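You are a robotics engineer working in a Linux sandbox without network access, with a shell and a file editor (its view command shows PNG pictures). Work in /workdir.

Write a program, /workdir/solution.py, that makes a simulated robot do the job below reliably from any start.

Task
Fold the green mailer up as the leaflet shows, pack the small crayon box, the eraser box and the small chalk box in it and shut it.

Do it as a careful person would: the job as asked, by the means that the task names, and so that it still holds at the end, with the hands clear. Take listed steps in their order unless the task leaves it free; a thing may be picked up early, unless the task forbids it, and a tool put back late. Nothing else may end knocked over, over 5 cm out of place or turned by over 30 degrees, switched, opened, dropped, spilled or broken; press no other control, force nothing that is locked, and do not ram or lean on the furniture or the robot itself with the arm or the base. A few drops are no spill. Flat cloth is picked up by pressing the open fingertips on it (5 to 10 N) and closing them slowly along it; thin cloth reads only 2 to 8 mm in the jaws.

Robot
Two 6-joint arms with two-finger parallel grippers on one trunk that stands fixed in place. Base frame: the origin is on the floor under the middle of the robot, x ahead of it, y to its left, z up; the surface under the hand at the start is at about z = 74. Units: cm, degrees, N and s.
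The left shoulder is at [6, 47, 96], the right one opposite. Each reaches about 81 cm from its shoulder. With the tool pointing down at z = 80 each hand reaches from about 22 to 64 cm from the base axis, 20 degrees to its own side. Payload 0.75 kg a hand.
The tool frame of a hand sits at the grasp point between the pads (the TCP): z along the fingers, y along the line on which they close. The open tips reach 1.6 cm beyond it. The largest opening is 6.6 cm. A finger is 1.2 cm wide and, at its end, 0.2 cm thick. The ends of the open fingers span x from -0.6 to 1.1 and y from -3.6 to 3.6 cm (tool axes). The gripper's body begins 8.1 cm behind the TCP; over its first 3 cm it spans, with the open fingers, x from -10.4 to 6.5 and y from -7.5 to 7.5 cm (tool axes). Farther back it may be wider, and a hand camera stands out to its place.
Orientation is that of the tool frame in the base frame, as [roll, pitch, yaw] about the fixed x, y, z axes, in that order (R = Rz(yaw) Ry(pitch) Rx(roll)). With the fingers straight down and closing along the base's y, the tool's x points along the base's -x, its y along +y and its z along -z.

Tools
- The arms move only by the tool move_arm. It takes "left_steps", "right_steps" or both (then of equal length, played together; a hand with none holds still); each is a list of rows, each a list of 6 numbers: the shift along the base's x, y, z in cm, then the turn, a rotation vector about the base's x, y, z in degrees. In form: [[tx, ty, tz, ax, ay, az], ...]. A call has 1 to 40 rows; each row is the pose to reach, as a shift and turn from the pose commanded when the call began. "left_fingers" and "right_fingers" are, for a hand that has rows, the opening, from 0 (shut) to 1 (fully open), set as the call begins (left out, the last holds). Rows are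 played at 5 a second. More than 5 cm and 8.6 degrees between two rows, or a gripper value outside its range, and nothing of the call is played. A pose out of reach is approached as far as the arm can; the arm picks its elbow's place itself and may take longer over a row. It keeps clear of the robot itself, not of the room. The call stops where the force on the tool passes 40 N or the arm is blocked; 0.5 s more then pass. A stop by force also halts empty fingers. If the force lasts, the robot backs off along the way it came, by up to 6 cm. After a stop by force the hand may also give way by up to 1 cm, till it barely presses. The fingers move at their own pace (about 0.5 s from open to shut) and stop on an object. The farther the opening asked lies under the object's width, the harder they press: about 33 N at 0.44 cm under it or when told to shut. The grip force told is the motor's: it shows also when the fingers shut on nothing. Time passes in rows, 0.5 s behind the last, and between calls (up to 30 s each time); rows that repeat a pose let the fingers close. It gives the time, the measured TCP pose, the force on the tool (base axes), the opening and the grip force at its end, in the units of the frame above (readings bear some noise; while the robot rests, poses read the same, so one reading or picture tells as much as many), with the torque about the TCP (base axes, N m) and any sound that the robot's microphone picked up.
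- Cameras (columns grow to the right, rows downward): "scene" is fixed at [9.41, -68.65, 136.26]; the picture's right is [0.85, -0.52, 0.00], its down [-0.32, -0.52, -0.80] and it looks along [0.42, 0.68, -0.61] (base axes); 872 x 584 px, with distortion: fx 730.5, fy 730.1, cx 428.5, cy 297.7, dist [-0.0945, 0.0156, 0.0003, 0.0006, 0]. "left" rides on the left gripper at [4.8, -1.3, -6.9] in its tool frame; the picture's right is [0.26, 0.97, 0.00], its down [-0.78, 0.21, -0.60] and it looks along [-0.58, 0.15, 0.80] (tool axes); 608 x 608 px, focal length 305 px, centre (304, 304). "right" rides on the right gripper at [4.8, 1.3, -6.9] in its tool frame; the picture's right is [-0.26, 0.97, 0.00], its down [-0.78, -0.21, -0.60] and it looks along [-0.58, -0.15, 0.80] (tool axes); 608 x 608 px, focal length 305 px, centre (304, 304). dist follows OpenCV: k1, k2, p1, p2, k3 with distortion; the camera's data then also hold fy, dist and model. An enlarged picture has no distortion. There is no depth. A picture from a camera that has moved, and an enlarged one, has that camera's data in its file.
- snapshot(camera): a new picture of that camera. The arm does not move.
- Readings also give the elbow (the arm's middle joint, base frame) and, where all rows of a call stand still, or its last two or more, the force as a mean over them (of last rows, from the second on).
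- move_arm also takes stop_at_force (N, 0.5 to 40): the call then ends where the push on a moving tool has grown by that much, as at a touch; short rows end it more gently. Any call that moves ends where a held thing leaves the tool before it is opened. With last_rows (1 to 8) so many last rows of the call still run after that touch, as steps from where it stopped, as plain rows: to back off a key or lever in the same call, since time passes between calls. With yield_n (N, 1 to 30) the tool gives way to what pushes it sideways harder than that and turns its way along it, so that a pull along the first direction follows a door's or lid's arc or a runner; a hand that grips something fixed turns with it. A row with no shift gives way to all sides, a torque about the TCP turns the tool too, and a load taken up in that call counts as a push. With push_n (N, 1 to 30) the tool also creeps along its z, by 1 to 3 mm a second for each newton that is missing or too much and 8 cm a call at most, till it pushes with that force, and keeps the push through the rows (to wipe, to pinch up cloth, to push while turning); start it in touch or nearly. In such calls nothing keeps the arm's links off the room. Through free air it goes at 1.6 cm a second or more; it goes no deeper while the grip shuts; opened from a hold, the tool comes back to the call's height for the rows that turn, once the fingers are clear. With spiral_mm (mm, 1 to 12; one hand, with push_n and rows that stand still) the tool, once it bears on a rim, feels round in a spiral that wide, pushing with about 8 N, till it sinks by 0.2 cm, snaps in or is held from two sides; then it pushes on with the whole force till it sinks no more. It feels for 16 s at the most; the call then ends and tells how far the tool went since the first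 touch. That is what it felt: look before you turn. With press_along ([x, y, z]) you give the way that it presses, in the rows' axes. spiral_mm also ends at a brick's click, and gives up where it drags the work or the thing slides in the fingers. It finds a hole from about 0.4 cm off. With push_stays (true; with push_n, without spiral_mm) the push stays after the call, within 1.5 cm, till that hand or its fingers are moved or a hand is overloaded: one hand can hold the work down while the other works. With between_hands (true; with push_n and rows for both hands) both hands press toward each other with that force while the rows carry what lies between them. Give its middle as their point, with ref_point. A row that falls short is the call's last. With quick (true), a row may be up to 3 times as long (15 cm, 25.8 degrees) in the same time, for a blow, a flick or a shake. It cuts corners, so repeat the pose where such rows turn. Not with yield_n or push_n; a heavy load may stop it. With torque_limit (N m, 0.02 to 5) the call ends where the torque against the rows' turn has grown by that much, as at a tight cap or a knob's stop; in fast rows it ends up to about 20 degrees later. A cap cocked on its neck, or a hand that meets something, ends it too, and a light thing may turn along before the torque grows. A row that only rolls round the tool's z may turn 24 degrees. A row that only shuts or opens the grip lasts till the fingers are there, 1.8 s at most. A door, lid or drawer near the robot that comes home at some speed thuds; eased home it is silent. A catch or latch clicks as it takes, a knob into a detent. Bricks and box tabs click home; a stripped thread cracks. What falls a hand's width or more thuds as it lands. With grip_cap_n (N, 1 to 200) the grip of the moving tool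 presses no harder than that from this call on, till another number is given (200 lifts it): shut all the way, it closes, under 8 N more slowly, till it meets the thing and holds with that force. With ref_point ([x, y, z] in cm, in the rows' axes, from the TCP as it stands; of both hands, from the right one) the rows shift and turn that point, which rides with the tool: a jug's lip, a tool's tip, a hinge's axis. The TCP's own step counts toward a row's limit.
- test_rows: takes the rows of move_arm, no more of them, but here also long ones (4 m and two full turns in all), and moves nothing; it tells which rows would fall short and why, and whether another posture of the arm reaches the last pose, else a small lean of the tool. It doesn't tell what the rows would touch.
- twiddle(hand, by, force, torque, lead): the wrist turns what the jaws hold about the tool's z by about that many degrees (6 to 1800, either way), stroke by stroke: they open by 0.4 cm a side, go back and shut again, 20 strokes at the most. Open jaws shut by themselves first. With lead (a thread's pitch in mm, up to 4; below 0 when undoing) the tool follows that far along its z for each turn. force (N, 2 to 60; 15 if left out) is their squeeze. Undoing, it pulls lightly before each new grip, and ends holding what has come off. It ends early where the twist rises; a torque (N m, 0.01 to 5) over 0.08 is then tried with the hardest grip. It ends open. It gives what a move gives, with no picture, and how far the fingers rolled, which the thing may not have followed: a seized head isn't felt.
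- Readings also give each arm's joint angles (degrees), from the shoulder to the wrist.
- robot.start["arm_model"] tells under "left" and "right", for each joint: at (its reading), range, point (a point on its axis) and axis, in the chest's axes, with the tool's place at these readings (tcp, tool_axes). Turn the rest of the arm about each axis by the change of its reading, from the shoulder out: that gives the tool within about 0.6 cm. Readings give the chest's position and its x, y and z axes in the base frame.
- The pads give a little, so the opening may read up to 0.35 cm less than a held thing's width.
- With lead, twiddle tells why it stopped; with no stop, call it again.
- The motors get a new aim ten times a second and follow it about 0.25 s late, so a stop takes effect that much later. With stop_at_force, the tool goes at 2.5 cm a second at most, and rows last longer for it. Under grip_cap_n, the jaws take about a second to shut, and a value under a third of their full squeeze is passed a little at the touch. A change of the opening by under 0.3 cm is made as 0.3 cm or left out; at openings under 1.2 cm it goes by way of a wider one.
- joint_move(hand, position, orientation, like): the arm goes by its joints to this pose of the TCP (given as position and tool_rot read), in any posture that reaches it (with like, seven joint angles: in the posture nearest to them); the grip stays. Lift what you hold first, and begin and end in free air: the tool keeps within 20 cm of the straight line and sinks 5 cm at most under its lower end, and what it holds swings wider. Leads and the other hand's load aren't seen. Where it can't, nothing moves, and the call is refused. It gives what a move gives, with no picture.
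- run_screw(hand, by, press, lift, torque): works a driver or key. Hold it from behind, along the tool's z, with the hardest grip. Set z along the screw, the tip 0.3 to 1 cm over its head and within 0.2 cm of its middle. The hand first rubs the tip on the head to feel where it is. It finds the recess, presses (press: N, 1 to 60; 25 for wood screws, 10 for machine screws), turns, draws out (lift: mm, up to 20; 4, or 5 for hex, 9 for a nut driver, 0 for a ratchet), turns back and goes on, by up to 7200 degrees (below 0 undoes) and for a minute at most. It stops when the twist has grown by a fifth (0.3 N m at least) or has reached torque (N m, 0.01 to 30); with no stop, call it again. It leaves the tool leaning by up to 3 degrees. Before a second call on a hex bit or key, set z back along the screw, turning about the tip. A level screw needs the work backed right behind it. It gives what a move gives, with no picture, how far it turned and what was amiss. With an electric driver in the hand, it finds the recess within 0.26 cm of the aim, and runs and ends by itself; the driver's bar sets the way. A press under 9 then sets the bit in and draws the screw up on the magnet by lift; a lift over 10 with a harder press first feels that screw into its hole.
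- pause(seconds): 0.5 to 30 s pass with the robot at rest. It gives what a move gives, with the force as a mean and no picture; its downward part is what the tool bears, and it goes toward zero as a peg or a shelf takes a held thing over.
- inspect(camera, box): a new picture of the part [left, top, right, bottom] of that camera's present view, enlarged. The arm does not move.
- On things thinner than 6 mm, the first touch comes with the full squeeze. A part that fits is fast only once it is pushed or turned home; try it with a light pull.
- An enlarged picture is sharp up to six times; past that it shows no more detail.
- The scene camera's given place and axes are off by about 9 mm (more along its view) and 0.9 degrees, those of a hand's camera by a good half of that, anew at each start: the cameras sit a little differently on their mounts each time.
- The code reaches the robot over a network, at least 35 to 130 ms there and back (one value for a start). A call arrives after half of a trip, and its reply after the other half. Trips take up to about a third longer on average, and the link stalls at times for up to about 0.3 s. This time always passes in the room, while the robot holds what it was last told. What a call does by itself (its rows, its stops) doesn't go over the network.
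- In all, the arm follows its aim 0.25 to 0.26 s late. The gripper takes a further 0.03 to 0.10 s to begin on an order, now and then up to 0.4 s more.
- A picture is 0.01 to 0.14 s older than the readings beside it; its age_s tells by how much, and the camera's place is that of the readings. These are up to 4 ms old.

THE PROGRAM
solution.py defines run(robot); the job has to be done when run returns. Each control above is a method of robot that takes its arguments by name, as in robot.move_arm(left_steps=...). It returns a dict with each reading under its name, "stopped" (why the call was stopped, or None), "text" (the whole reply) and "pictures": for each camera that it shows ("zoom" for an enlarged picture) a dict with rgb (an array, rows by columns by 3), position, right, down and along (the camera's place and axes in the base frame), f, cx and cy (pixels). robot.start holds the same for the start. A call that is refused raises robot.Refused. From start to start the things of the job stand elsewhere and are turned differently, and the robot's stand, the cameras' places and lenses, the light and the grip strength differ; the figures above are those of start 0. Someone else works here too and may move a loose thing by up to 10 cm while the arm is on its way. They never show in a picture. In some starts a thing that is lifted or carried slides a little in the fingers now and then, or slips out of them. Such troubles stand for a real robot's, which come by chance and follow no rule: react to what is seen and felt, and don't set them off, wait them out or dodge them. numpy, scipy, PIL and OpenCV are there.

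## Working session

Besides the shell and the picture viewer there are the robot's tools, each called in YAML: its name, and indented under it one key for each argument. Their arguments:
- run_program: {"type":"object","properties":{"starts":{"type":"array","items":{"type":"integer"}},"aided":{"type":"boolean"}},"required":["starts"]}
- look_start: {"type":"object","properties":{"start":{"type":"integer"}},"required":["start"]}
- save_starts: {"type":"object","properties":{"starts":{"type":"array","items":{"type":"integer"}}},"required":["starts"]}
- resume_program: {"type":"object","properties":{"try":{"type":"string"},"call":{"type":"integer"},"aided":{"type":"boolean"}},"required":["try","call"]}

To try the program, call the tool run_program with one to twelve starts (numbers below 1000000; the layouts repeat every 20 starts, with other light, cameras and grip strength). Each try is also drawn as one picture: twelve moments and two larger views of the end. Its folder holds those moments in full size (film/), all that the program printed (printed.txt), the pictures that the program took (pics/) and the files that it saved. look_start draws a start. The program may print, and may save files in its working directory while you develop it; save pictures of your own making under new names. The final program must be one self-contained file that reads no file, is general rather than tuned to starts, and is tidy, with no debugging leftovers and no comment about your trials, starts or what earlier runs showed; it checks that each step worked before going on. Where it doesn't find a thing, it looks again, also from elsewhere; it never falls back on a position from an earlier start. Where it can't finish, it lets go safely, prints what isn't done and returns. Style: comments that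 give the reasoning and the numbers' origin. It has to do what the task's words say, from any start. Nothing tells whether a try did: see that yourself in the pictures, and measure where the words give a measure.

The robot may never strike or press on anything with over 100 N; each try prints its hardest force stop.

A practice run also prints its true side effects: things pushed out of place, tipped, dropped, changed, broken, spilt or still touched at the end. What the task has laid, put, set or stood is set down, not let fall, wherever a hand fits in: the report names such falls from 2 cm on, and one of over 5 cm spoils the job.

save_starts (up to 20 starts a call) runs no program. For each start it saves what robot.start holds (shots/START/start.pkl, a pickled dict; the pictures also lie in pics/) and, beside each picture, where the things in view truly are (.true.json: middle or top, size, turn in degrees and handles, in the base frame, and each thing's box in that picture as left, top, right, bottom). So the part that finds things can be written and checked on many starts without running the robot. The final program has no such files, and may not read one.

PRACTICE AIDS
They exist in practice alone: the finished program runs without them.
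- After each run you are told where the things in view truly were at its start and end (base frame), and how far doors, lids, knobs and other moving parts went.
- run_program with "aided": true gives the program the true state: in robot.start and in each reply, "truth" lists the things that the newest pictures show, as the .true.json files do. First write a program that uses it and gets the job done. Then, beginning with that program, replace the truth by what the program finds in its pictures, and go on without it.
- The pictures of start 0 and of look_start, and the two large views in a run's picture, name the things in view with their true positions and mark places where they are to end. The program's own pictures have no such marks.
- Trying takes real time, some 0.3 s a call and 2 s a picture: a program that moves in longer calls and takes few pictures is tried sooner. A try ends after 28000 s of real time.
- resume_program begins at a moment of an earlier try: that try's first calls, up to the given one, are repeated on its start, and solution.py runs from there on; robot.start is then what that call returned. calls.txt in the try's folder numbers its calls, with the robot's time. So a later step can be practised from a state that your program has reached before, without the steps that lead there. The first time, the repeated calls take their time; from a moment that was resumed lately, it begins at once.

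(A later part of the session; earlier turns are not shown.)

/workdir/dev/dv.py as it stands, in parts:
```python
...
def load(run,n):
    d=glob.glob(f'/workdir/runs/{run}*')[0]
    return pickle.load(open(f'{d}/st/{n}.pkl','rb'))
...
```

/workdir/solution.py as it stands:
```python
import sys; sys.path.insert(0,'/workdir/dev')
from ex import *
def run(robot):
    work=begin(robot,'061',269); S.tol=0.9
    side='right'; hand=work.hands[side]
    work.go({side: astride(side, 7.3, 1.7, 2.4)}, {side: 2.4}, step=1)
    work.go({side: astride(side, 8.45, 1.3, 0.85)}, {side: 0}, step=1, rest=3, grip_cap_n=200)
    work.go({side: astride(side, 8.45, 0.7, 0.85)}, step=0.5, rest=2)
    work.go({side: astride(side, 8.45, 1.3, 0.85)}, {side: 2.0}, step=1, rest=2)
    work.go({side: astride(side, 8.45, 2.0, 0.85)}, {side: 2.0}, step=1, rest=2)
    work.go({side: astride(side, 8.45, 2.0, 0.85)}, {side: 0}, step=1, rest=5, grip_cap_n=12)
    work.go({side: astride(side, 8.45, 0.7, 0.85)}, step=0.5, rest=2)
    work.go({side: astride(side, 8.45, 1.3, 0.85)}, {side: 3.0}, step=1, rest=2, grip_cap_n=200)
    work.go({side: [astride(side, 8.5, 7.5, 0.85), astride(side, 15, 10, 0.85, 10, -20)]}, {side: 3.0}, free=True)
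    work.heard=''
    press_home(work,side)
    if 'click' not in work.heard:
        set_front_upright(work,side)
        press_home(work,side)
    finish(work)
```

```bash
cd /workdir; cat src/g_work.py src/h_walls.py
```

```text
from f_survey import *

# ----------------------------------------------------------------------------------------------
# Working on the mailer. Poses from here on are in the mailer's axes; they are written for the
# right hand and mirrored for the left.
# ----------------------------------------------------------------------------------------------

END = {"left": "L", "right": "R"}

# Fingers straight down, named by the side that the hand's camera is on.
CAM_LEFT, CAM_FRONT, CAM_RIGHT, CAM_BACK = (rz(a) @ DOWN for a in (0, 90, 180, -90))

# From here a hand's camera has the whole mailer in view, also with the lid upright.
WATCH = Pose((21, 0, 13), ry(25) @ CAM_RIGHT)

# Where a hand takes a panel to hold the mailer (flat coordinates), and the creases' angles then.
GRIPS = {
    "front": (Pose((3.5, -7.75, 0), rx(90) @ ry(28) @ CAM_LEFT), dict(front=84)),
    "lid": (Pose((7.0, 14.15, 0), attitude((-sin(55), -cos(55), 0), (-cos(55), sin(55), 0))), dict(back=92, lid=0)),
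    "tuck": (Pose((6.2, 23.73, 0), attitude((-sin(75), -cos(75), 0), (-cos(75), sin(75), 0))), dict(back=90, lid=0, tuck=0)),
}

# A crease gives back a third of its fold, and takes about 5 s to set.
SETTING_ROWS = 24


def sided(side, pose):
    if side == "right":
        return pose
    mirror = np.diag([-1.0, 1, 1])
    return Pose(mirror @ pose.p, mirror @ pose.R @ np.diag([1.0, -1, 1]))


def finger_at(point, R, opening, outward):
    """Tip pose that puts the inner edge of one fingertip on `point`: that of the finger on the `outward` side."""
    y = R[:, 1] * np.sign(R[:, 1] @ np.asarray(outward, float))
    return Pose(np.asarray(point, float) - y * opening / 2, R)


def grip(side, part, angles):
    return sided(side, folded(angles)[part] @ GRIPS[part][0])


def near(a, b, distance, angle):
    return np.all(np.less(a.gap(b), (distance, angle)))


class Work(Rig):
    """The robot and what it believes of the mailer: its pose `box` and its creases' `angles`."""

    def __init__(self, robot):
        super().__init__(robot)
        self.box, self.angles = None, dict.fromkeys(NAMES[1:], 0.0)

    def go(self, paths, fingers=None, **options):
        self.move({s: [self.box @ p for p in (path if isinstance(path, list) else [path])] for s, path in paths.items()},
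                  fingers, **options)

    def at(self, side):
        return self.box.inv() @ self.hands[side].aim

    def tip(self, side):
        return self.box.inv() @ self.hands[side].tip

    def lag(self, side, most):
        """By how much a pushing hand stays behind its aim."""
        lag = self.at(side).p - self.tip(side).p
        return lag * min(1, most / (np.linalg.norm(lag) + 1e-9))

    def swing(self, side, start, goal):
        return [self.box.inv() @ p for p in self.hands[side].swing(self.box @ start, self.box @ goal)]

    def route(self, side, goal):
        """Waypoints to `goal` that do all turning beyond the hand's own end of the mailer."""
        def outside(pose):
            x, y, z = sided(side, pose).p
            return Pose((-SIDE[side] * max(x, 21), max(y, -3), max(z, 11)), pose.R)

        start = outside(self.at(side))
        return [start] + self.swing(side, start, outside(goal)) + [goal]

    def travel(self, side, goal, opening):
        self.go({side: self.route(side, goal)}, {side: opening}, free=True)

    def look(self, *creases, hands=tuple(SIDE)):
        """Fits the model anew; the named creases may be far from what was believed. Returns how far the mailer has moved."""
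        views = [self.view(c) for c in ("scene", *hands) if c not in self.holding]
        pose, angles = climb(views, self.box, self.angles, creases)
        fit = Fit(views, pose, angles, (0.6, 0.6, 0.01, 0.01, 0.01, 2), (0.1, 0.2), {n: 6 if n in creases else 2 for n in angles})
        note(self, views, creases, pose, angles, fit)
        check(fit.support > 80 and fit.agreement > 0.6, "the mailer does not look as it should")
        moved = vec(1, 0.2) @ self.box.gap(fit.pose)
        self.box, self.angles = on_table(*fit.pose.p[:2], fit.pose.yaw), fit.angles
        return moved

    def approach(self, side, goal, opening, *creases):
        """Goes to `goal`, just short of the work, and looks from there."""
        self.travel(side, goal, opening)
        check(self.look(*creases) < 3, "the mailer has moved")

    def watch(self, *sides):
        self.go({s: self.route(s, sided(s, WATCH)) for s in sides}, free=True)

    def open_and_leave(self, side, opening, distance=8):
        tip = self.tip(side)
        self.holding.pop(side, None)
        self.go({side: tip}, {side: opening}, rest=2, grip_cap_n=200)
        self.go({side: backed(tip, distance)}, step=2, free=True)

    def shut_on_card(self, side, pose):
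        """The card reads 0.2 cm between the pads."""
        self.go({side: pose}, {side: 0}, rest=3, grip_cap_n=200)
        check(0.08 < self.hands[side].opening < 0.5, "the fingers missed the card")

    def let_go(self):
        for side, part in list(self.holding.items()):
            if part == "front":
                # Friction keeps the wall up to 11 degrees beyond where it springs to: it is left at the inner end of that band.
                self.go({side: [grip(side, part, dict(front=a)) for a in (92, 88)]}, step=1)
                self.angles["front"] = 88
            self.open_and_leave(side, 3.5)
            self.watch(side)

    def hold(self, side, part, place):
        """The hand takes the mailer by that panel, slides it to `place` and keeps it down on the table."""
        if self.holding.get(side) != part:
            self.let_go()
            self.approach(side, backed(grip(side, part, self.angles), 8), 3.0 if part == "front" else 5.0, "front", "back")
            pose = grip(side, part, self.angles)
            self.go({side: [backed(pose, 5), pose]}, step=2, free=True)
            self.shut_on_card(side, pose)
            self.holding[side] = part
            self.angles.update(GRIPS[part][1])
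            self.go({side: grip(side, part, self.angles).shifted(0, 0, -0.1 - self.hands[side].depth(5))}, step=1)
        if not near(self.box, place, 1.0, 3):
            in_hand = self.hands[side].tip.inv() @ self.box
            try:
                self.move({side: place @ self.at(side)}, step=2)
            finally:
                box = self.hands[side].tip @ in_hand
                self.box = on_table(*box.p[:2], box.yaw)
            check(self.hands[side].opening > 0.08, "the mailer slipped out of the fingers")

    def recover(self):
        """After trouble both hands draw back along their fingers, and the mailer is looked at afresh."""
        for side in sorted(SIDE, key=lambda s: s in self.holding):
            x, y, z = self.tip(side).p
            if abs(x) < 20 and abs(y) < 27 and z < 22 or z < 6:
                self.open_and_leave(side, max(self.hands[side].opening, 2.5 * (self.hands[side].opening > 0.08)))
            self.holding.pop(side, None)
        self.look(*NAMES[1:], hands=())
        self.watch(*SIDE)
        self.look(*NAMES[1:])
from g_work import *

# ----------------------------------------------------------------------------------------------
# The front and the back wall
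# ----------------------------------------------------------------------------------------------

# The blank is worked on here, clear of the tray and the leaflet, and turned so that the gripper's
# rail, which reaches 16 cm in front of the middle, keeps off the robot's platform.
FLAT = on_table(32.5, -20.5, -66)

OUTLINE = np.pad(np.vstack([p["outline"] for p in PANELS.values()]), ((0, 0), (0, 1)))


def next_stop(box):
    """The way to FLAT goes in turns of 40 degrees at most, between the platform (x 17) and the tray (y 2)."""
    turn = wrap(FLAT.yaw - box.yaw)
    if abs(turn) <= 40:
        return FLAT
    yaw = box.yaw + turn / np.ceil(abs(turn) / 40)
    outline = on_table(0, 0, yaw)(OUTLINE)
    return on_table(max(FLAT.p[0], 18 - outline[:, 0].min()), min(FLAT.p[1], 1.1 - outline[:, 1].max()), yaw)


def on_blank(point):
    ring = point[:2] + [(1.3 * cos(a), 1.3 * sin(a)) for a in range(0, 360, 45)]
    return np.mean(np.any([within(p["outline"], ring) for p in PANELS.values()], 0)) > 0.8


def drag_paths(work, goal):
    """Tip poses (base frame) of two shut hands that lean outward, 18 cm apart, as they move the blank to `goal`."""
    stations = [work.box.toward(goal, t) for t in np.linspace(0, 1, 4)]
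    across = work.box.toward(goal, 0.5).R.T @ (0, 1, 0)
    for offset, lean in ((9, 25), (12, 25), (15, 25), (12, 35), (15, 35), (17, 42), (12, 45)):
        points = {"left": across * offset, "right": across * (offset - 18)}
        paths = {s: [Pose(b(points[s] + (0, 0, CARD / 2)), rz(-90) @ sided(s, Pose(R=ry(lean if s == "left" else 25) @ CAM_RIGHT)).R)
                     for b in stations] for s in SIDE}
        if on_blank(points["left"]) and all(work.hands[s].reaches(p) for s in SIDE for p in paths[s]):
            return paths
    raise Trouble("the flat mailer is out of reach")


def drag(work, goal):
    """The pads grip the card better than the card does the table, so two fingertips that press with 9 N steer it."""
    hands = work.hands
    work.move({s: hands[s].swing(hands[s].aim, p[0].shifted(0, 0, 8)) for s, p in drag_paths(work, goal).items()},
              dict.fromkeys(SIDE, 0), free=True)
    check(work.look() < 4, "the mailer has moved")
    paths = drag_paths(work, goal)
    work.move({s: p[0].shifted(0, 0, 0.8) for s, p in paths.items()}, free=True)
    paths = {s: [p.shifted(0, 0, -hands[s].depth(9)) for p in path] for s, path in paths.items()}
    work.move({s: p[0] for s, p in paths.items()}, step=1)
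    work.move({s: p[1:] for s, p in paths.items()}, step=1.5)
    # The soft arms stay behind. That is made up for, but for the part with which they only pull at each other.
    lag = {s: np.clip(hands[s].aim.p - hands[s].tip.p, -1.5, 1.5) * (1, 1, 0) for s in SIDE}
    line = unit(hands["left"].tip.p - hands["right"].tip.p)
    strain = line * (line @ (lag["left"] - lag["right"])) / 2
    work.move({s: hands[s].aim.shifted(lag[s] - SIDE[s] * strain) for s in SIDE}, step=1)
    work.box = goal
    work.move({s: [hands[s].tip.shifted(0, 0, z) for z in (0, 1, 8)] for s in SIDE}, step=1.5, free=True)


def lay_ready(work):
    for _ in range(9):
        if near(work.box, FLAT, 1.2, 5):
            return
        drag(work, next_stop(work.box))
        work.look()
    raise Trouble("the flat mailer did not follow the fingers")


def pinch_up(work, name, pinch, opening, guess, leans):
    """Raises a panel that lies flat or nearly so. One fingertip presses down just inside of its crease,
    the other shuts lightly on its free edge, and the hand leans about the first fingertip."""
    hand = work.hands["right"]

    def go(lean, width, fingers=None, **options):
        work.go({"right": pinch(lean, width).shifted(0, 0, -depth)}, fingers, **options)

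    work.go({"right": pinch(leans[0], opening).shifted(0, 0, 0.7)}, {"right": opening}, free=True)
    depth = hand.depth(14) + 0.15
    go(leans[0], opening, step=1)
    depth += np.clip(hand.depth(16) + work.lag("right", 2)[2], -0.4, 0.4)
    go(leans[0], guess, {"right": 0}, rest=5, grip_cap_n=8)
    check(hand.opening > 2 or work.angles[name] > 25, "the fingers missed the card's edge")
    for lean in leans[1:]:
        go(lean, hand.opening)
    work.call("pause", seconds=5)
    # The jaws shut of themselves once the panel tips over; it then stands, and the hand has to be upright to leave it.
    back, wide = (5, 2.5) if hand.opening < 2 else (leans[-1] / 2, opening)
    go(back, hand.opening)
    go(back, wide, {"right": wide}, rest=2, grip_cap_n=200)
    work.go({"right": [pinch(back, wide).shifted(0, 0, 0.5), pinch(5, wide).shifted(0, 0, 8)]}, step=2, free=True)
    work.angles[name] = 70 if wide < opening else work.angles[name] + 18
    work.look(name)


def front_pinch(lean, opening):
    return finger_at((7, -4.85, CARD / 2), rx(2 - lean) @ CAM_RIGHT, opening, (0, 1, 0))


def front_fork(angle, radius=3.6):
    """Astride the front wall. The hand never leans toward the robot, or its rail would meet the platform."""
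    return Pose(folded({"front": angle})["front"]((7, -5.15 - radius, 0)), rx(90 - max(angle, 90)) @ CAM_RIGHT)


def raise_front(work):
    for _ in range(6):
        angle = work.angles["front"]
        if angle > 50:
            break
        if not near(work.box, FLAT, 1.2 + angle / 15, 5 + angle / 6):
            lay_ready(work)
        if work.tip("left").p[0] > -19 or work.tip("left").p[2] > 16:
            work.watch("left")
        if not near(work.at("right"), front_pinch(5, 6.6).shifted(0, 0, 8), 4, 20):
            work.approach("right", front_pinch(5, 6.6).shifted(0, 0, 8), 6.6, "front")
        pinch_up(work, "front", front_pinch, 6.6, 6.1 - angle / 20, (0, 20, 40) if angle < 9 else (5, 20, 35, 50))
    check(work.angles["front"] > 50, "the front wall does not come up")
    for _ in range(3):
        if work.angles["front"] > 80:
            return work.watch("right")
        angle = work.angles["front"]
        if not near(work.at("right"), front_fork(angle).shifted(0, 0, 5), 4, 20):
            work.approach("right", front_fork(angle).shifted(0, 0, 5), 4.5, "front")
        work.go({"right": [front_fork(angle).shifted(0, 0, z) for z in (4, 0)]}, {"right": 4.5}, step=2, free=True)
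        work.shut_on_card("right", front_fork(max(angle, 85)))
        # 147 degrees is as far as the rail lets the hand lean.
        work.go({"right": [front_fork(a) for a in (105, 125, 147)]}, rest=SETTING_ROWS)
        work.go({"right": [front_fork(a) for a in (125, 105, 92)]})
        work.open_and_leave("right", 3.0, 5)
        work.angles["front"] = 87
        work.look("front")
    check(work.angles["front"] > 80, "the front wall does not stay up")


def ear_pinch(lean, opening):
    return finger_at((8.5, 7.6, CARD / 2), ry(2 - lean) @ CAM_FRONT, opening, (-1, 0, 0))


def ear_fork(back, ear, camera_below):
    """Grip on the right back ear. No single grip lets the wrist roll all the way, so there are two."""
    slant, x, radius, roll = (25, 11.2, 2.8, 1) if camera_below else (47, 11.3, 3.0, -1)
    R = attitude((-cos(slant), -sin(slant), 0), (roll * sin(slant), -roll * cos(slant), 0))
    return folded({"back": back, "earBR": ear})["earBR"] @ Pose((x, 5.15 + radius, 0), R)


def raise_back(work):
    """The back wall has no free edge, so it is raised by its right ear."""
    if work.angles["back"] < 72 and not near(work.box, FLAT, 3.5, 12):
        work.hold("right", "front", FLAT)
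        work.let_go()
    if work.angles["back"] < 40:
        for _ in range(3):
            if work.angles["earBR"] > 17:
                break
            work.approach("right", ear_pinch(5, 5.8).shifted(0, 0, 8), 5.8, "earBR")
            pinch_up(work, "earBR", ear_pinch, 5.8, 5.3, (0, 16, 24, 32, 48))
        check(work.angles["earBR"] > 17, "the back ear does not come up")
        back = max(work.angles["back"], 0)
        # The fingers come at 55 degrees to keep the rail off the table; the lower one passes under the ear's edge.
        pose = ear_fork(back, 55 - back / 2, True)
        over = pose.shifted(-0.8 * folded({"back": back, "earBR": 55 - back / 2})["earBR"].R[:, 2])
        work.go({"right": work.swing("right", work.at("right"), backed(over, 6))}, {"right": 3.6}, free=True)
        work.go({"right": over}, step=1.5, free=True)
        work.shut_on_card("right", pose)
        path = [ear_fork(a, e, True) for a, e in ((15, 45), (30, 35), (50, 20), (70, 5), (90, 0), (105, -10)) if a > back]
        work.go({"right": path}, rest=SETTING_ROWS)
        work.go({"right": [ear_fork(a, 0, True) for a in (85, 68)]})
        work.open_and_leave("right", 3.0, 6)
        work.angles.update(back=57, earBR=0)
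    for _ in range(3):
        if work.angles["back"] > 72:
            return
        work.approach("right", backed(ear_fork(max(work.angles["back"], 50), 0, False), 6), 3.5, "back", "earBR")
        check(work.angles["back"] > 40, "the back wall does not come up")
        pose = ear_fork(max(work.angles["back"], 50), work.angles["earBR"], False)
        work.go({"right": pose}, step=2, free=True)
        work.shut_on_card("right", pose)
        work.go({"right": [ear_fork(a, e, False) for a, e in ((90, 0), (120, -10), (142, -22))]}, rest=SETTING_ROWS)
        work.go({"right": [ear_fork(a, e, False) for a, e in ((120, -10), (100, 0), (88, 0))]})
        work.open_and_leave("right", 3.0, 6)
        work.angles.update(back=82, earBR=-4)
        work.watch("right")
        work.look("back")
    check(work.angles["back"] > 72, "the back wall does not stay up")
```

```bash
cd /workdir; cat src/i_sides.py src/z_run.py dev/ex.py
```

```text
from h_walls import *

# ----------------------------------------------------------------------------------------------
# Ears and side walls: one hand holds the mailer, the other works at its own end
# ----------------------------------------------------------------------------------------------

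# For each wall's ear: the hand's lean, the height of the push, and (ear's angle, hand's turn) on the way.
EAR_PATHS = {"back": (50, 1.3, ((-25, 15), (0, 15), (45, 10), (90, 0), (115, -6), (136, -12))),
             "front": (30, 2.3, ((-25, 10), (0, 10), (45, 5), (90, 0), (115, 0), (134, 0)))}


def ear_name(wall, side):
    return "ear" + wall[0].upper() + END[side]


def ear_push(side, wall, wall_angle, angle, yaw):
    lean, height, _ = EAR_PATHS[wall]
    toward, ear = 1 if wall == "back" else -1, ear_name(wall, "right")
    point = folded({wall: wall_angle, ear: angle})[ear]((9 + 3.7, toward * (5.15 + height), -0.55))
    return sided(side, Pose(point, rz(toward * yaw) @ ry(lean) @ CAM_RIGHT))


def fold_ears(work, side):
    """Shut fingers push each ear to 135 degrees, from where it springs back to about 76."""
    ears = [ear_name(wall, side) for wall in EAR_PATHS]
    for _ in range(3):
        todo = [wall for wall in EAR_PATHS if work.angles[ear_name(wall, side)] < 55]
        if not todo:
            return
        # The mailer is turned so that the working wrist stays clear of its stops and of its straight pose.
        work.hold(OTHER[side], "front", on_table(33, -20.3, -95 if side == "left" else -88))
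        work.approach(side, sided(side, WATCH), 0, "back", *ears)
        for wall in todo:
            path = [ear_push(side, wall, work.angles[wall], *k) for k in EAR_PATHS[wall][2]]
            work.go({side: work.route(side, backed(path[0], 6)) + path[:1]}, free=True)
            work.go({side: path[1:]}, step=1.5)
            work.go({side: path[-1].shifted(work.lag(side, 0.8))}, rest=SETTING_ROWS)
            work.go({side: path[4:1:-1] + [backed(path[2], 8)]}, step=1.5, free=True)
            work.angles[ear_name(wall, side)] = 76
        work.watch(side)
        work.look(*ears)
    raise Trouble(f"the {side} ears do not stay in")


def under_flap(side, x, z):
    return sided(side, finger_at((x, -1.5, z), ry(45) @ CAM_FRONT, 5.0, (1, 0, 0)))


def raise_flap(work, side):
    """The holding hand tips the mailer by 9 degrees, so that a finger gets under the flap. That finger
    stands the outer wall up and bends the rest over its top."""
    holder, end = OTHER[side], END[side]
    work.approach(side, under_flap(side, 24, 8), 5.0, "front")
    level, edge = work.at(holder), vec(-9.3, 0, 0)
    tipped = sided(side, Pose(edge, ry(-9)) @ Pose(-edge) @ sided(side, level.shifted(0, 0, 0.5)))
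    work.go({holder: tipped, side: under_flap(side, 24.5, 2.6)}, step=1.5)
    work.go({side: under_flap(side, 19.6, 2.8)}, step=1.5)
    arc = [under_flap(side, 9.3 + 10.3 * cos(a), 10.3 * sin(a)) for a in (22, 38, 55, 72, 88)]
    over = [under_flap(side, 9.3 - 4.55 * sin(a), 5.84 + 4.55 * cos(a)) for a in (15, 30, 45, 60, 75, 92)]
    work.go({holder: level, side: arc[0]}, step=1)
    work.go({side: arc[1:] + over}, step=2, rest=SETTING_ROWS)
    work.go({side: [over[3], under_flap(side, 9.3, 9.5), under_flap(side, 14, 8), under_flap(side, 19, 8)]}, step=2.5, free=True)
    work.angles.update({"outer" + end: 50, "top" + end: 42, "inner" + end: 8})


def astride(side, x, z, opening=6.6, lean=0, yaw=0):
    """The fingers on both sides of the side wall, placed by the inner one."""
    return sided(side, finger_at((x, -1.8, z), rz(yaw) @ ry(lean) @ CAM_BACK, opening, (-1, 0, 0)))


def roll_flap(work, side):
    """The inner finger lays the flap over the ears and pushes it down inside; the jaws then press it
    against the outer wall and draw it down till its tab catches."""
    end, hand = END[side], work.hands[side]

    def on_inner(outer, lean, yaw):
        angles = {"outerR": outer, "topR": work.angles["top" + end], "innerR": work.angles["inner" + end]}
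        x, _, z = folded(angles)["innerR"]((19.0, 0, -0.3))
        return astride(side, x, z, 6.6, lean, yaw)

    rest = work.angles["outer" + end]
    path = [on_inner(rest - 25, 10, -20), on_inner(rest, 10, -12), on_inner(rest / 2 + 48, 5, 0), on_inner(96, 5, 0)]
    work.travel(side, path[0].shifted(-2 * SIDE[side], 0, 2), 6.6)
    work.go({side: path + [astride(side, 5.9, 4.9, lean=6)]}, step=1.5)
    work.go({side: [astride(side, 5.9, 4.6, 3.9, 3), astride(side, 6.1, 2.2, 3.9)]}, {side: 3.9}, step=1)
    work.go({side: astride(side, 7.3, 2.5, 2.4)}, {side: 2.4}, step=1)
    for _ in range(2):
        work.go({side: astride(side, 8.45, 2.8, 0.85)}, {side: 0}, step=1, rest=3, grip_cap_n=200)
        # Both walls and the ears between them read 0.85 cm.
        rolled = 0.6 < hand.opening < 1.15
        if rolled:
            work.go({side: astride(side, 8.45, 2.4 - hand.depth(17), 0.85)}, step=0.5, rest=2)
        work.go({side: astride(side, 8.3, 2.6, 0.85)}, {side: 2.0}, step=1, rest=2)
        if rolled:
            break
    work.go({side: [astride(side, 8.5, 7.5, 0.85), astride(side, 15, 10, 0.85, 10, -20)]}, {side: 3.0}, free=True)
    work.angles.update({"outer" + end: 90, "top" + end: 80, "inner" + end: 100, "earF" + end: 90, "earB" + end: 90})


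def press_home(work, side):
    """A press on the wall's top drives the tab through its slot; it clicks 0.5 cm below the first touch."""
    def above(x, z):
        return sided(side, Pose((x, -1.5, z), ry(50) @ CAM_FRONT))

    work.go({side: work.route(side, above(9, 8.5)) + [above(7.4, 6.3)]}, {side: 0}, free=True)
    work.go({side: above(7.4, 5.2 - work.hands[side].depth(12))}, step=0.5, rest=2)
    work.go({side: [above(7.4, 6.5), above(9, 8.5)]}, step=1.5, free=True)
    work.angles.update({"top" + END[side]: 88, "inner" + END[side]: 92})


def fold_side(work, side):
    holder, end = OTHER[side], END[side]
    creases = [name + end for name in ("outer", "top", "inner")]
    work.heard = ""
    for _ in range(4):
        if work.angles["outer" + end] < 35:
            work.hold(holder, "lid", on_table(33, -20.3, -90 if side == "right" else -93))
            raise_flap(work, side)
        # With its flap up the mailer can come nearer to the tray, and so into the left arm's reach.
        work.hold(holder, "lid", on_table(33, -20.3, -90) if side == "right" else on_table(35, -10, -90))
        work.approach(side, sided(side, WATCH), 6.6, "front", *creases)
        if 35 <= work.angles["outer" + end] < 80:
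            roll_flap(work, side)
            work.watch(side)
            work.look("front", *creases)
        if work.angles["outer" + end] >= 80:
            press_home(work, side)
            if "click" in work.heard:
                return
            set_front_upright(work, side)
    raise Trouble(f"the {side} side wall does not click home")


def set_front_upright(work, side):
    """The tab only finds its slot while the front wall stands upright, and that may have sunk outward."""
    def before(y, z):
        return sided(side, Pose((6, y, z), ry(15) @ CAM_BACK))

    work.go({side: work.route(side, before(-8.5, 7.5)) + [before(-8.5, 4.5)]}, {side: 0}, free=True)
    work.go({side: before(-5.7, 4.5)}, step=1, rest=2)
    work.go({side: [before(-8, 4.5), before(-8, 9)]}, step=2, free=True)
    work.angles["front"] = 90
from i_sides import *

# ----------------------------------------------------------------------------------------------
# The job, in the leaflet's order
# ----------------------------------------------------------------------------------------------


def find_mailer(work):
    work.box = survey(work)


STEPS = [
    ("find the flat mailer", find_mailer),
    ("fold the front wall up", raise_front),
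    ("fold the back wall up", raise_back),
    ("fold the left ears in", fold_ears, "left"),
    ("fold the right ears in", fold_ears, "right"),
    ("roll the right side wall", fold_side, "right"),
    ("roll the left side wall", fold_side, "left"),
]


def proceed(work, first=0, last=99):
    for k, (name, step, *arguments) in list(enumerate(STEPS))[first:last + 1]:
        work.step = k
        log("STEP", k, name)
        for attempt in range(4):
            try:
                if attempt and work.box:
                    work.recover()
                step(work, *arguments)
                break
            except Trouble as trouble:
                log("TROUBLE", trouble)
                print(f"{name}: {trouble}")
                stop_here()
        else:
            return
from dv import *
import importlib, traceback
for _f in sorted(glob.glob('/workdir/src/[g-z]_*.py')): globals().update({k:v for k,v in vars(importlib.import_module(os.path.basename(_f)[:-3])).items() if not k.startswith('__')})
TN={'front':'front wall','back':'back wall','lid':'lid','tuck':'tuck flap'}
for _e,_s in (('L','left'),('R','right')): TN.update({'earF'+_e:_s+' front ear','earB'+_e:_s+' back ear','outer'+_e:_s+' outer wall','top'+_e:_s+' wall top','inner'+_e:_s+' inner wall','wing'+_e:_s+' lid wing'})
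class S: tol=2.5; ang={}; things={}; troubles=0; limit=99; t0=time.time(); inside=False
def ang(name):
    t=tget('green mailer '+name); return t['now'] if t else None
def changed():
    out=[]
    for k,n in TN.items():
        a=ang(n)
        if a is not None and abs(a-S.ang.get(k,0))>S.tol: S.ang[k]=a; out.append(f'{k}={a:.0f}')
    for t in Dev.truth or []:
        if 'now' not in t and 'centre' in t and t['name'].split()[-1] in ('mailer','box','tray'):
            v=np.r_[t['centre'],t.get('yaw',0)/5,t.get('tilt',0)/5]; n=t['name'].replace('small ','').replace('green ','').split()[0]
            if n not in S.things or np.abs(v-S.things[n]).max()>0.35:
                S.things[n]=v; out.append(f"{n}({t['centre'][0]},{t['centre'][1]},{t['centre'][2]},{t.get('yaw',0):.0f},{t.get('tilt',0):.0f})")
    return ' '.join(out)
def caller():
    for f in traceback.extract_stack()[::-1]:
        if f.name not in ('caller','move','go','logged_move','note','look','travel','approach'): return f'{f.name}:{f.lineno}'
_move=Rig.move
def logged_move(self,paths,fingers=None,**kw):
    self.robot.save()
    try: _move(self,paths,fingers,**kw)
    finally:
        R=self.box.R.T if self.box else np.eye(3); s=[]
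        for k in paths:
            h=self.hands[k]
            if not kw.get('free'): s.append(f"{k[0]} e{(R@(h.tip.p-h.aim.p)).round(1)} F{(R@h.force).round(0)} w{h.opening}")
        c=changed()
        if s or c: log(caller(),' | '.join(s),c)
Rig.move=logged_move
def note(work,views,creases,pose,angles,fit):
    t=tget('green mailer'); d=(fit.pose.p[:2]-t['centre'][:2]).round(2) if t else None
    tr={k:ang(n) for k,n in TN.items()}
    bad={k:(round(fit.angles[k]),round(a)) for k,a in tr.items() if a is not None and (abs(fit.angles[k]-a)>7 or k in creases[:4])}
    log('LOOK',caller(),len(views),fit.support,f'{fit.agreement:.2f}','moved',work.box.inv()(fit.pose.p)[:2].round(1),f'{wrap(fit.pose.yaw-work.box.yaw):.0f}',
        'off',d,f"{wrap(fit.pose.yaw-t['yaw']):.1f}" if t else f'at {fit.pose.p[:2]} {fit.pose.yaw:.0f}',bad if t else {k:round(fit.angles[k]) for k in creases})
    os.makedirs('looks',exist_ok=True)
    pickle.dump(dict(cams=[(Dev.n-len(views)+i+1,c) for i,c in enumerate(work.cams[-len(views):])],box=work.box,angles=work.angles,creases=creases,truth=(t,tr),fit=(fit.pose,fit.angles)),open(f'looks/{Dev.n}.pkl','wb'))
builtins.note=note
_view=Rig.view
def logged_view(self,camera):
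    v=_view(self,camera); self.cams=getattr(self,'cams',[])[-3:]+[(camera,v.pose)]; return v
Rig.view=logged_view
def stop_here():
    S.troubles+=1
    if S.troubles>S.limit: raise SystemExit('too many troubles')
builtins.stop_here=stop_here
def begin(robot,run=None,n=0,limit=99):
    robot=Dev(robot,n); S.ang={}; S.things={}; S.troubles=0; S.limit=limit; S.t0=time.time()
    if run is None: rig=Work(robot)
    else:
        rig=load(run,n); rig.robot=robot; rig.__class__=Work
    Dev.obj=rig
    return rig
def finish(rig):
    rig.robot.save(); log('END',changed(),f'{time.time()-S.t0:.0f}s cpu {time.process_time():.0f}',Dev.spent)
def zoom(rig,half=120,at=(0,0,5)):
    v=View(dict(rig.robot.start['pictures']['scene']) if 'scene' in rig.robot.start.get('pictures',{}) else rig.robot.snapshot(camera='scene')['pictures']['scene'])
    u,w=v.project(rig.box(at)); u=np.clip(u,half*1.5,872-half*1.5); w=np.clip(w,half,584-half)
    rig.call('inspect',camera='scene',box=[int(u-half*1.5),int(w-half),int(u+half*1.5),int(w+half)])
builtins.zoom=zoom
```

```bash
cd /workdir; cat old/k_close.py; cat dev/dv.py dev/vw.py dev/lay.py dev/lg; cat runs/051_start2/solution.py
```

```text
from i_sides import *

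SHUT = dict(front=90, back=90, **{n + e: 90 for n in ("earF", "earB", "outer", "top", "inner") for e in "LR"})


def lid_part(name, lid, **angles):
    return folded({"back": 90, "lid": lid, **angles})[name]


def wing_push(side, angle, yaw, lean=42, d=3.8):
    point = lid_part("wingR", 0, wingR=angle)((8.26 + d, 10.96 + 5.7, -0.35))
    return sided(side, Pose(point, rz(yaw) @ ry(lean) @ CAM_RIGHT))


def tuck_grip(side, lid, tuck):
    lean = 75
    R = attitude((-sin(lean), -cos(lean), 0), (-cos(lean), sin(lean), 0))
    return sided(side, lid_part("tuck", lid, tuck=tuck) @ Pose((6.2, 20.93 + 2.8, 0), R))


def backstop(side, y=5.75):
    return sided(side, Pose((2.5, y, 3.2), rz(42) @ ry(57) @ CAM_FRONT))


CAGE = 4.3


def cage(lid, tuck, pitch, turn=CAM_RIGHT):
    """One fingertip lies on the tuck, the other on the lid, CAGE from it."""
    top, flap, R = lid_part("lid", lid), lid_part("tuck", lid, tuck=tuck), rx(pitch) @ turn
    corner = top((0, 20.93, 0))
    across = rx(pitch) @ (0, CAGE, 0)
    on_top, on_flap = corner - top.R[:, 2] * CARD / 2, corner - flap.R[:, 2] * CARD / 2
    r, s = np.linalg.solve(np.c_[flap.R[1:, 1], top.R[1:, 1]], (on_top - on_flap - across)[1:])
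    cage.rs = r, s
    return Pose(on_flap + min(r, 4.1) * flap.R[:, 1] + across / 2, R)


WING_PATH = ((-25, 20, 3.8), (0, 18, 3.8), (35, 8, 3.9), (65, -2, 4.0), (95, -12, 4.0), (125, -24, 3.9))


def fold_wing(work, side, to=158):
    path = [wing_push(side, a, yaw, d=d) for a, yaw, d in WING_PATH + ((to, -35, 3.8),)]
    work.go({side: work.via(side, sided(side, Pose((22, 4, 17))).p, backed(path[0], 5)) + path[:1]}, {side: 0}, free=True)
    lag = np.zeros(3)
    for k in path[2:-1]:
        work.go({side: [path[1]] * (k is path[2]) + [k.shifted(lag)]}, step=1.5)
        lag = work.box.R.T @ (work.hands[side].aim.p - work.hands[side].tip.p)
        lag *= min(1, 1.2 / np.linalg.norm(lag))
        R_(work, "push", "lr")
    work.go({side: path[-1].shifted(lag)}, step=1.5, rest=22)
    R_(work, "pushed", "lr")
    zoom(work, 80, (0, 2, 10))
    clear = wing_push(side, 70, -5)
    work.go({side: [path[5], path[4], clear, backed(clear, 8)]}, step=1.5, free=True)
    R_(work, "back", "lr")
    work.angles["wing" + END[side]] = 92


def hold_tuck(work, side):
    grip = tuck_grip(side, 0, 0)
    work.go({side: work.via(side, sided(side, Pose((21, 1, 19))).p, backed(grip, 8))}, {side: 4.0}, free=True)
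    work.look([side], {"lid": 3, "tuck": 5})
    work.go({side: grip}, step=2, free=True)
    work.go({side: grip}, {side: 0}, rest=3, grip_cap_n=200)
    work.go({side: grip.shifted(0, 0, -0.4)}, step=1)
    R_(work, "tuck held", "lr")


def release(work, side, opening=4.0, back=9):
    grip = work.box.inv() @ work.hands[side].tip
    work.go({side: [grip, backed(grip, back)]}, {side: opening}, step=2, free=True)


def lid_press(lid, pitch, opening=CAGE):
    """The same hand, placed by the fingertip that lies on the lid."""
    return finger_at(lid_part("lid", lid)((0, 10.96 + 6.2, -CARD / 2)), rx(pitch) @ CAM_RIGHT, opening, (0, 1, 0))
"""dev harness: logging, state pickles for resume"""
import sys, pickle, os, builtins, time, glob
import numpy as np
sys.path.insert(0,'/workdir/src')
np.set_printoptions(precision=2,suppress=True,linewidth=220)
_f=None
def log(*a):
    global _f
    if _f is None: _f=open('log.txt','a')
    if a and a[0]=='STEP': Dev.obj.robot.save(True)
    print(f'[{Dev.n}]',*[f'{x:.2f}' if isinstance(x,(float,np.floating)) else x for x in a],file=_f,flush=True)
builtins.log=log
class Dev:
    spent={}; n=0; obj=None; truth=None; last=None
    def __init__(s,robot,n=0):
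        s._r=robot; s.start=robot.start; s.Refused=robot.Refused; Dev.n=n; Dev.obj=None
        global _f; _f=None
        os.makedirs('st',exist_ok=True); Dev.truth=robot.start.get('truth'); Dev.last=robot.start
    def save(s,force=False):
        if Dev.obj is not None and (force or not os.path.exists(f'st/{Dev.n}.pkl')): pickle.dump(Dev.obj,open(f'st/{Dev.n}.pkl','wb'))
    def __reduce__(s): return (type(None),())
    def __getattr__(s,name):
        f=getattr(s._r,name)
        def g(**kw):
            t0=time.time(); r=f(**kw); Dev.n+=1; Dev.spent[name]=Dev.spent.get(name,np.zeros(2))+(1,time.time()-t0)
            if 'truth' in r: Dev.truth=r['truth']
            if 'left_position' in r: Dev.last=r
            if r.get('stopped'): log('STOPPED',r['stopped'])
            for l in r.get('text','').split('\n'):
                if 'out of reach' in l or 'sound' in l or 'heard' in l: log('NOTE',l[:220])
            with open('texts.txt','a') as t: t.write(f'--- {Dev.n} {name} { {k:v for k,v in kw.items() if "steps" not in k} }\n{r.get("text")}\n')
            return r
        return g
def load(run,n):
    d=glob.glob(f'/workdir/runs/{run}*')[0]
    return pickle.load(open(f'{d}/st/{n}.pkl','rb'))
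def tangles():
    return ' '.join(f"{t['name'].replace('green mailer ','').replace('left','L').replace('right','R')}={t['now']}" for t in Dev.truth or [] if 'now' in t)
def tget(name):
    for t in Dev.truth or []:
        if t['name']==name: return t
import sys; sys.path.insert(0,'/workdir/dev')
from dv import *
from f_survey import *
import json
def loadview(path):
    path=path[:-4] if path.endswith('.png') else path
    j=json.load(open(path+'.json')); j['rgb']=cv2.imread(path+'.png')[...,::-1].copy(); return View(j)
def overlay(view,pose,angles,k=1,col=(0,0,255),img=None):
    if img is None: img=cv2.resize(view.rgb[...,::-1].copy(),None,fx=k,fy=k,interpolation=cv2.INTER_CUBIC)
    poses={n:pose@p for n,p in folded(angles).items()}
    S=edge_samples(0.2); P=np.zeros((len(S),3))
    for i,n in enumerate(NAMES):
        m=S[:,0]==i; P[m]=poses[n](np.c_[S[m,1:3],np.zeros(m.sum())])
    vis=(ray_hits(poses,view.pose.p,P-view.pose.p).min(1)>0.99)&view.shows(P)
    for u,v in view.project(P[vis]): cv2.circle(img,(int(round((u+.5)*k-.5)),int(round((v+.5)*k-.5))),1 if k>1 else 0,col,-1)
    return img
from vw import *
L={}
for s in range(20):
    T={}
    for f in glob.glob(f'/workdir/shots/{s}/pics/*.true.json'):
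        for t in json.load(open(f))['things']: T[t['name']]=t
    e=T['eraser box']; m=T['green mailer']
    L[s]=dict(tray=Pose((*e['centre'][:2],0),rz(e['yaw']-3)),box=on_table(*m['centre'][:2],m['yaw']),T=T)
def tray_pts(s):
    g=np.stack(np.meshgrid(np.linspace(-6.5,6.5,27),np.linspace(-14,14,57)),-1).reshape(-1,2)
    return L[s]['tray'](np.c_[g,np.zeros(len(g))])
if __name__=='__main__':
  for s in range(20):
    P=tray_pts(s); out=[]
    for x0,yaw in ((32,-90),(36,-90),(40,-90),(34,-75),(36,-60),(34,-105)):
        for y0 in np.arange(5,-30,-0.5):
            q=on_table(x0,y0,yaw).inv()(P)
            if not ((np.abs(q[:,1])<5.5)&(np.abs(q[:,0])<22.2)).any() and not ((np.abs(q[:,1])<11.5)&(np.abs(q[:,0])<14.3)).any(): break
        out.append(y0)
    print(s,out)
#!/bin/bash
cd /workdir/runs; d=$(ls -d [0-9]* | tail -1); [ -n "$2" ] && d=$(ls -d $2*); echo $d; sed 's/  */ /g; s/\[ /[/g; s/ \]/]/g; s/np.float64//g; s/\. / /g; s/\.\]/]/g' $d/log.txt | cut -c1-${1:-230}
import sys; sys.path.insert(0,'/workdir/dev')
from ex import *
ITEMS={'eraser':('eraser box',(4.2,6.2,1.6),5.0,18),'chalk':('small chalk box',(3.6,8.4,1.6),-5.3,-18),'crayon':('small crayon box',(5,9,1.7),-0.3,0)}
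def lidg(back,lid): return folded({'back':back,'lid':lid})['lid']@Pose((7,14.15,0),attitude((-sin(55),-cos(55),0),(-cos(55),sin(55),0)))
def run(robot):
    rig=begin(robot,'050',259)
    s='left'; h=rig.hands[s]
    rig.angles.update(front=89,back=90,lid=0,topL=90,innerL=90)
    rig.move({s:rig.hands[s].swing(h.aim,Pose((38,18,92),DOWN))},{s:6.6},free=True)
    rig.view('left')
    T={k:tget(v[0]) for k,v in ITEMS.items()}; log(T)
    carry(rig,'right',on_table(34,-9.5,-135)); R_(rig,'carried')
    G(rig,'lean',{'right':[lidg(90,-15).shifted(0,0,-0.5),lidg(90,-15).shifted(0,-0.7,-0.5)]},step=1)
    rig.angles['lid']=-15; rig.box=rig.box@Pose((0,-0.4,0))
    for k,(name,(w,l,t),x,tilt) in ITEMS.items():
        c=T[k]; grip=Pose((0,0.2,0.7),rx(22)@CAM_FRONT)
        cands=[Pose((c['centre'][0]+.3,c['centre'][1]-.3,74.4),rz(c['yaw']+a))@grip for a in (90,-90)]
        P=min(cands,key=lambda p:wrist_distance(s,p))
        rig.move({s:h.swing(h.aim,P.shifted(0,0,9))},{s:6.6},free=True); rig.view(s)
        rig.move({s:P},step=2,free=True); rig.view(s)
        rig.move({s:P},{s:0},rest=5,grip_cap_n=15); R_(rig,'grip','l')
        rig.move({s:P.shifted(0,0,9)},step=2,free=True); rig.view(s); R_(rig,'up','l'); log(tget(name))
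        Q=Pose((x,5.01-0.3-l/2 if k!='eraser' else 0.6,0.14+w/2*sin(abs(tilt))),ry(-tilt))@grip
        front=Pose((-8,-9,10),Q.R)
        G(rig,'over',{s:rig.swing(s,rig.at(s),front)+[Q.shifted(0,-1.0,8)]},free=True)
        rig.look([s],{'front':2,'back':2,'lid':5,'tuck':5})
        G(rig,'down',{s:[Q.shifted(0,0,6.2),Q]},step=1.5); log(tget(name))
        G(rig,'open',{s:Q},{s:w+0.55},rest=3); rig.view(s); log(tget(name))
        G(rig,'out',{s:[Q.shifted(-np.sin(np.radians(tilt))*7,-0.5,7),front]},step=2,free=True); rig.view(s); log(tget(name))
    zoom(rig,80,(0,0,5)); R_(rig,'end','lr')
    for k,v in ITEMS.items():
        c=tget(v[0]); m=tget('green mailer')
        if c and m: log(k,on_table(*m['centre'][:2],m['yaw']).inv()(c['centre']),wrap(c['yaw']-m['yaw']),c['tilt'])
```

```bash
cd /workdir; cat dev/shape.py; dev/lg 200 062_start10 | tail -30; ls shots/0 shots/0/pics; python3 -c "
import json
for t in json.load(open('shots/0/pics/000_scene.true.json')): print(t)
" | cut -c1-330 | head -12
```

```text
"""dev: box model of the gripper (tip frame), clearances and drawings"""
from vw import *
from scipy.spatial import cKDTree
def hexa(x0,y0,z0,x1,y1,z1):
    return np.array([(x,y,z0) for x,y in ((x0[0],y0[0]),(x0[1],y0[0]),(x0[1],y0[1]),(x0[0],y0[1]))]+[(x,y,z1) for x,y in ((x1[0],y1[0]),(x1[1],y1[0]),(x1[1],y1[1]),(x1[0],y1[1]))],float)
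def box(x,y,z): return hexa(x,y,z[0],x,y,z[1])
def parts(w,side='right'):
    P={}; c=1.3 if side=='right' else -1.3
    for s in (-1,1):
        P[f'f{s:+d}']=hexa((-.5,.5),(s*w/2,s*(w/2+.15)),0,(-3.2,2.2),(s*(w/2+.75),s*(w/2+3.1)),-7)
        P[f'c{s:+d}']=box((-2.6,2.0),(s*(w/2+.75),s*(w/2+3.3)),(-7,-9.3))
    P['rail']=box((-2.8,2.0),(-7.5,7.5),(-9.3,-11.8))
    P['cam']=box((2,6.1),(c-1.1,c+1.1),(-9.6,-11.7))
    P['motor']=box((-4,1.5),(-2.5,2.5),(-11.8,-15.5))
    P['d405']=np.array([(x,y,z) for y in (-2.2,2.2) for x,z in ((-7.2,-15.9),(-11.9,-13.9),(-11,-11.6),(-4,-13.8))])
    P['wrist']=box((-3.5,2),(-3,3),(-15.5,-23))
    return P
ED=[(0,1),(1,2),(2,3),(3,0),(4,5),(5,6),(6,7),(7,4),(0,4),(1,5),(2,6),(3,7)]
FA=[(0,1,2,3),(4,5,6,7),(0,1,5,4),(1,2,6,5),(2,3,7,6),(3,0,4,7)]
_c={}
def cloud(w,side):
    k=(round(w,1),side)
    if k not in _c:
        out={}
        for n,V in parts(w,side).items():
            pts=[]
            for a,b,c,d in FA:
                nu=int(max(np.linalg.norm(V[b]-V[a]),np.linalg.norm(V[c]-V[d]))/0.35)+2; nv=int(max(np.linalg.norm(V[d]-V[a]),np.linalg.norm(V[c]-V[b]))/0.35)+2
                u,v=[g.ravel()[:,None] for g in np.meshgrid(np.linspace(0,1,nu),np.linspace(0,1,nv))]
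                pts.append((1-v)*((1-u)*V[a]+u*V[b])+v*((1-u)*V[d]+u*V[c]))
            out[n]=np.vstack(pts)
        _c[k]=out
    return _c[k]
def pdist(name,pose,P):
    q=pose.inv()(P); o=PANELS[name]['outline']; d=np.full(len(q),1e3)
    for a,b in zip(o,np.roll(o,-1,0)):
        t=np.clip((q[:,:2]-a)@(b-a)/((b-a)@(b-a)),0,1); d=np.minimum(d,np.linalg.norm(q[:,:2]-a-t[:,None]*(b-a),axis=1))
    d[within(o,q[:,:2])]=0
    return np.hypot(d,q[:,2])-CARD/2
def clear(hands,angles,B=None,under=1.0,skip_tip=1.2):
    """hands: {side:(pose in mailer frame, opening)} -> text of near pairs"""
    poses=folded(angles); out=[]; C={}
    for side,(T,w) in hands.items():
        C[side]={n:T(p[p[:,2]<-skip_tip]) for n,p in cloud(w,side).items()}
        for n,P in C[side].items():
            for name in NAMES:
                if np.abs(poses[name].R[2,2]-1)<1e-3 and abs(poses[name].p[2])<1e-3: continue
                q=poses[name].inv()(P); o=PANELS[name]['outline']
                m=(np.abs(q[:,2])<under+.2)&np.all(q[:,:2]>o.min(0)-under,1)&np.all(q[:,:2]<o.max(0)+under,1)
                if m.any():
                    d=pdist(name,poses[name],P[m]).min()
                    if d<under: out.append(f'{side[0]}.{n}-{name}:{d:.1f}')
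            if n[0]!='f' and P[:,2].min()<under+0.5: out.append(f'{side[0]}.{n}-table:{P[:,2].min():.1f}')
            if B is not None:
                W=B(P); d=np.hypot(np.maximum(W[:,0]-17,0),np.maximum(W[:,2]-83,0)).min()
                if d<under: out.append(f'{side[0]}.{n}-platform:{d:.1f}')
        if B is not None:
            tool=B@T@NOMINAL_TIP.inv(); q=inverse(side,tool); wd=wrist_distance(side,tool)
            if not (wd<58 and q[1]<65 and 18<q[4]<118 and max(abs(q[3]),abs(q[5]))<160): out.append(f'{side[0]} REACH d{wd:.0f} q{q[1:].round()}')
    if len(C)==2:
        a,b=(np.vstack(list(C[s].values()))[::3] for s in ('left','right'))
        d=cKDTree(a).query(b)[0].min()
        if d<4: out.append(f'hands:{d:.1f}')
    return ' '.join(out)
def draw(hands,angles,eye=(30,-50,30),k=11,size=420,at=(0,0,7)):
    z=unit(-vec(*eye)); x=unit(np.cross(z,(0,0,1)) if abs(z[2])<0.99 else vec(1,0,0)); y=np.cross(z,x); M=np.array([x,y,z])
    pts=[];col=[]
    for n,p in folded(angles).items():
        o=PANELS[n]['outline']; g=np.stack(np.meshgrid(np.arange(o[:,0].min(),o[:,0].max(),.08),np.arange(o[:,1].min(),o[:,1].max(),.08)),-1).reshape(-1,2); g=g[within(o,g)]
        sh=0.55+0.45*abs(p.R[:,2]@unit((.3,-.5,.8))); pts.append(p(np.c_[g,np.zeros(len(g))])); col.append(np.tile(vec(90,200,90)*sh,(len(g),1)))
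        e=np.vstack([a+(b-a)*np.linspace(0,1,150)[:,None] for a,b in zip(o,np.roll(o,-1,0))]); pts.append(p(np.c_[e,np.zeros(len(e))])-0.15*z); col.append(np.zeros((len(e),3)))
    for side,(T,w) in hands.items():
        for n,P in cloud(w,side).items():
            pts.append(T(P)); col.append(np.tile((255,150,80) if side=='left' else (80,120,255),(len(P),1)))
        for n,V in parts(w,side).items():
            e=np.vstack([V[a]+(V[b]-V[a])*np.linspace(0,1,120)[:,None] for a,b in ED]); pts.append(T(e)); col.append(np.tile((120,50,0) if side=='left' else (0,0,140),(len(e),1)))
    P=(np.vstack(pts)-at)@M.T; col=np.vstack(col); o=np.argsort(-P[:,2]); uv=(P[o,:2]*k+size/2).astype(int); ok=np.all((uv>=0)&(uv<size),1)
    im=np.full((size,size,3),255,np.uint8); im[uv[ok,1],uv[ok,0]]=col[o][ok]; return im
def reach(side,B,poses,n=4):
    """min q4, max wrist distance, max |q3|,|q5| along a path"""
    Q=[];D=[]
    for a,b in zip(poses,poses[1:]+poses[-1:]):
        for t in np.arange(n)/n:
            tool=B@a.toward(b,t)@NOMINAL_TIP.inv(); Q.append(inverse(side,tool)); D.append(wrist_distance(side,tool))
    Q=np.array(Q); return f'q4 {Q[:,4].min():.0f}-{Q[:,4].max():.0f} d{max(D):.0f} q3 {abs(Q[:,3]).max():.0f} q5 {abs(Q[:,5]).max():.0f}'
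062_start10
[270] STOPPED stopped in row 2 (right hand): the held thing left the tool; the commanded pose is now the measured one
[271] run:6 r e[-0.1 0 0] F[-0 1 2] w2.35 front=82 lid=2 earFL=74 earBL=77 earFR=89 earBR=89 outerR=89 topR=82 innerR=80 mailer(32.8,-20.0,74.1,-89,0) crayon(41.5,9.4,75.2,-133,0) eraser(35.6,15.6,75.
[272] run:7 r e[0.1 -0 0.3] F[2 -2 17] w0.83 outerR=90 topR=69 innerR=111
[273] run:8 r e[0.1 0 0.7] F[5 -7 29] w0.83 topR=77 innerR=104
[274] run:9 r e[0.3 -0.2 -0.2] F[-0 1 -3] w2.04 back=90
[275] run:10 r e[0.2 -0.2 -0.1] F[1 -1 -3] w2.04 
[276] run:11 r e[0.2 -0.1 -0.1] F[0 0 -1] w0.85 
[277] run:12 r e[0.1 0.2 0.3] F[2 -2 17] w0.88 topR=80 innerR=101
[278] run:13 r e[0.2 -0.1 -0.1] F[-1 1 -3] w2.98 
[281] NOTE heard: click
[281] press_home:106 r e[-0.1 0.2 0.7] F[7 -6 21] w0.0 front=83 earFR=91 topR=86 innerR=93
[282] press_home:107 earFR=89
[282] END 36s cpu 1 {'move_arm': array([13 , 35.52])}
shots/0:
pics
start.pkl

shots/0/pics:
000_left.json
000_left.png
000_left.true.json
000_right.json
000_right.png
000_right.true.json
000_scene.json
000_scene.png
000_scene.true.json
time_s
things
```

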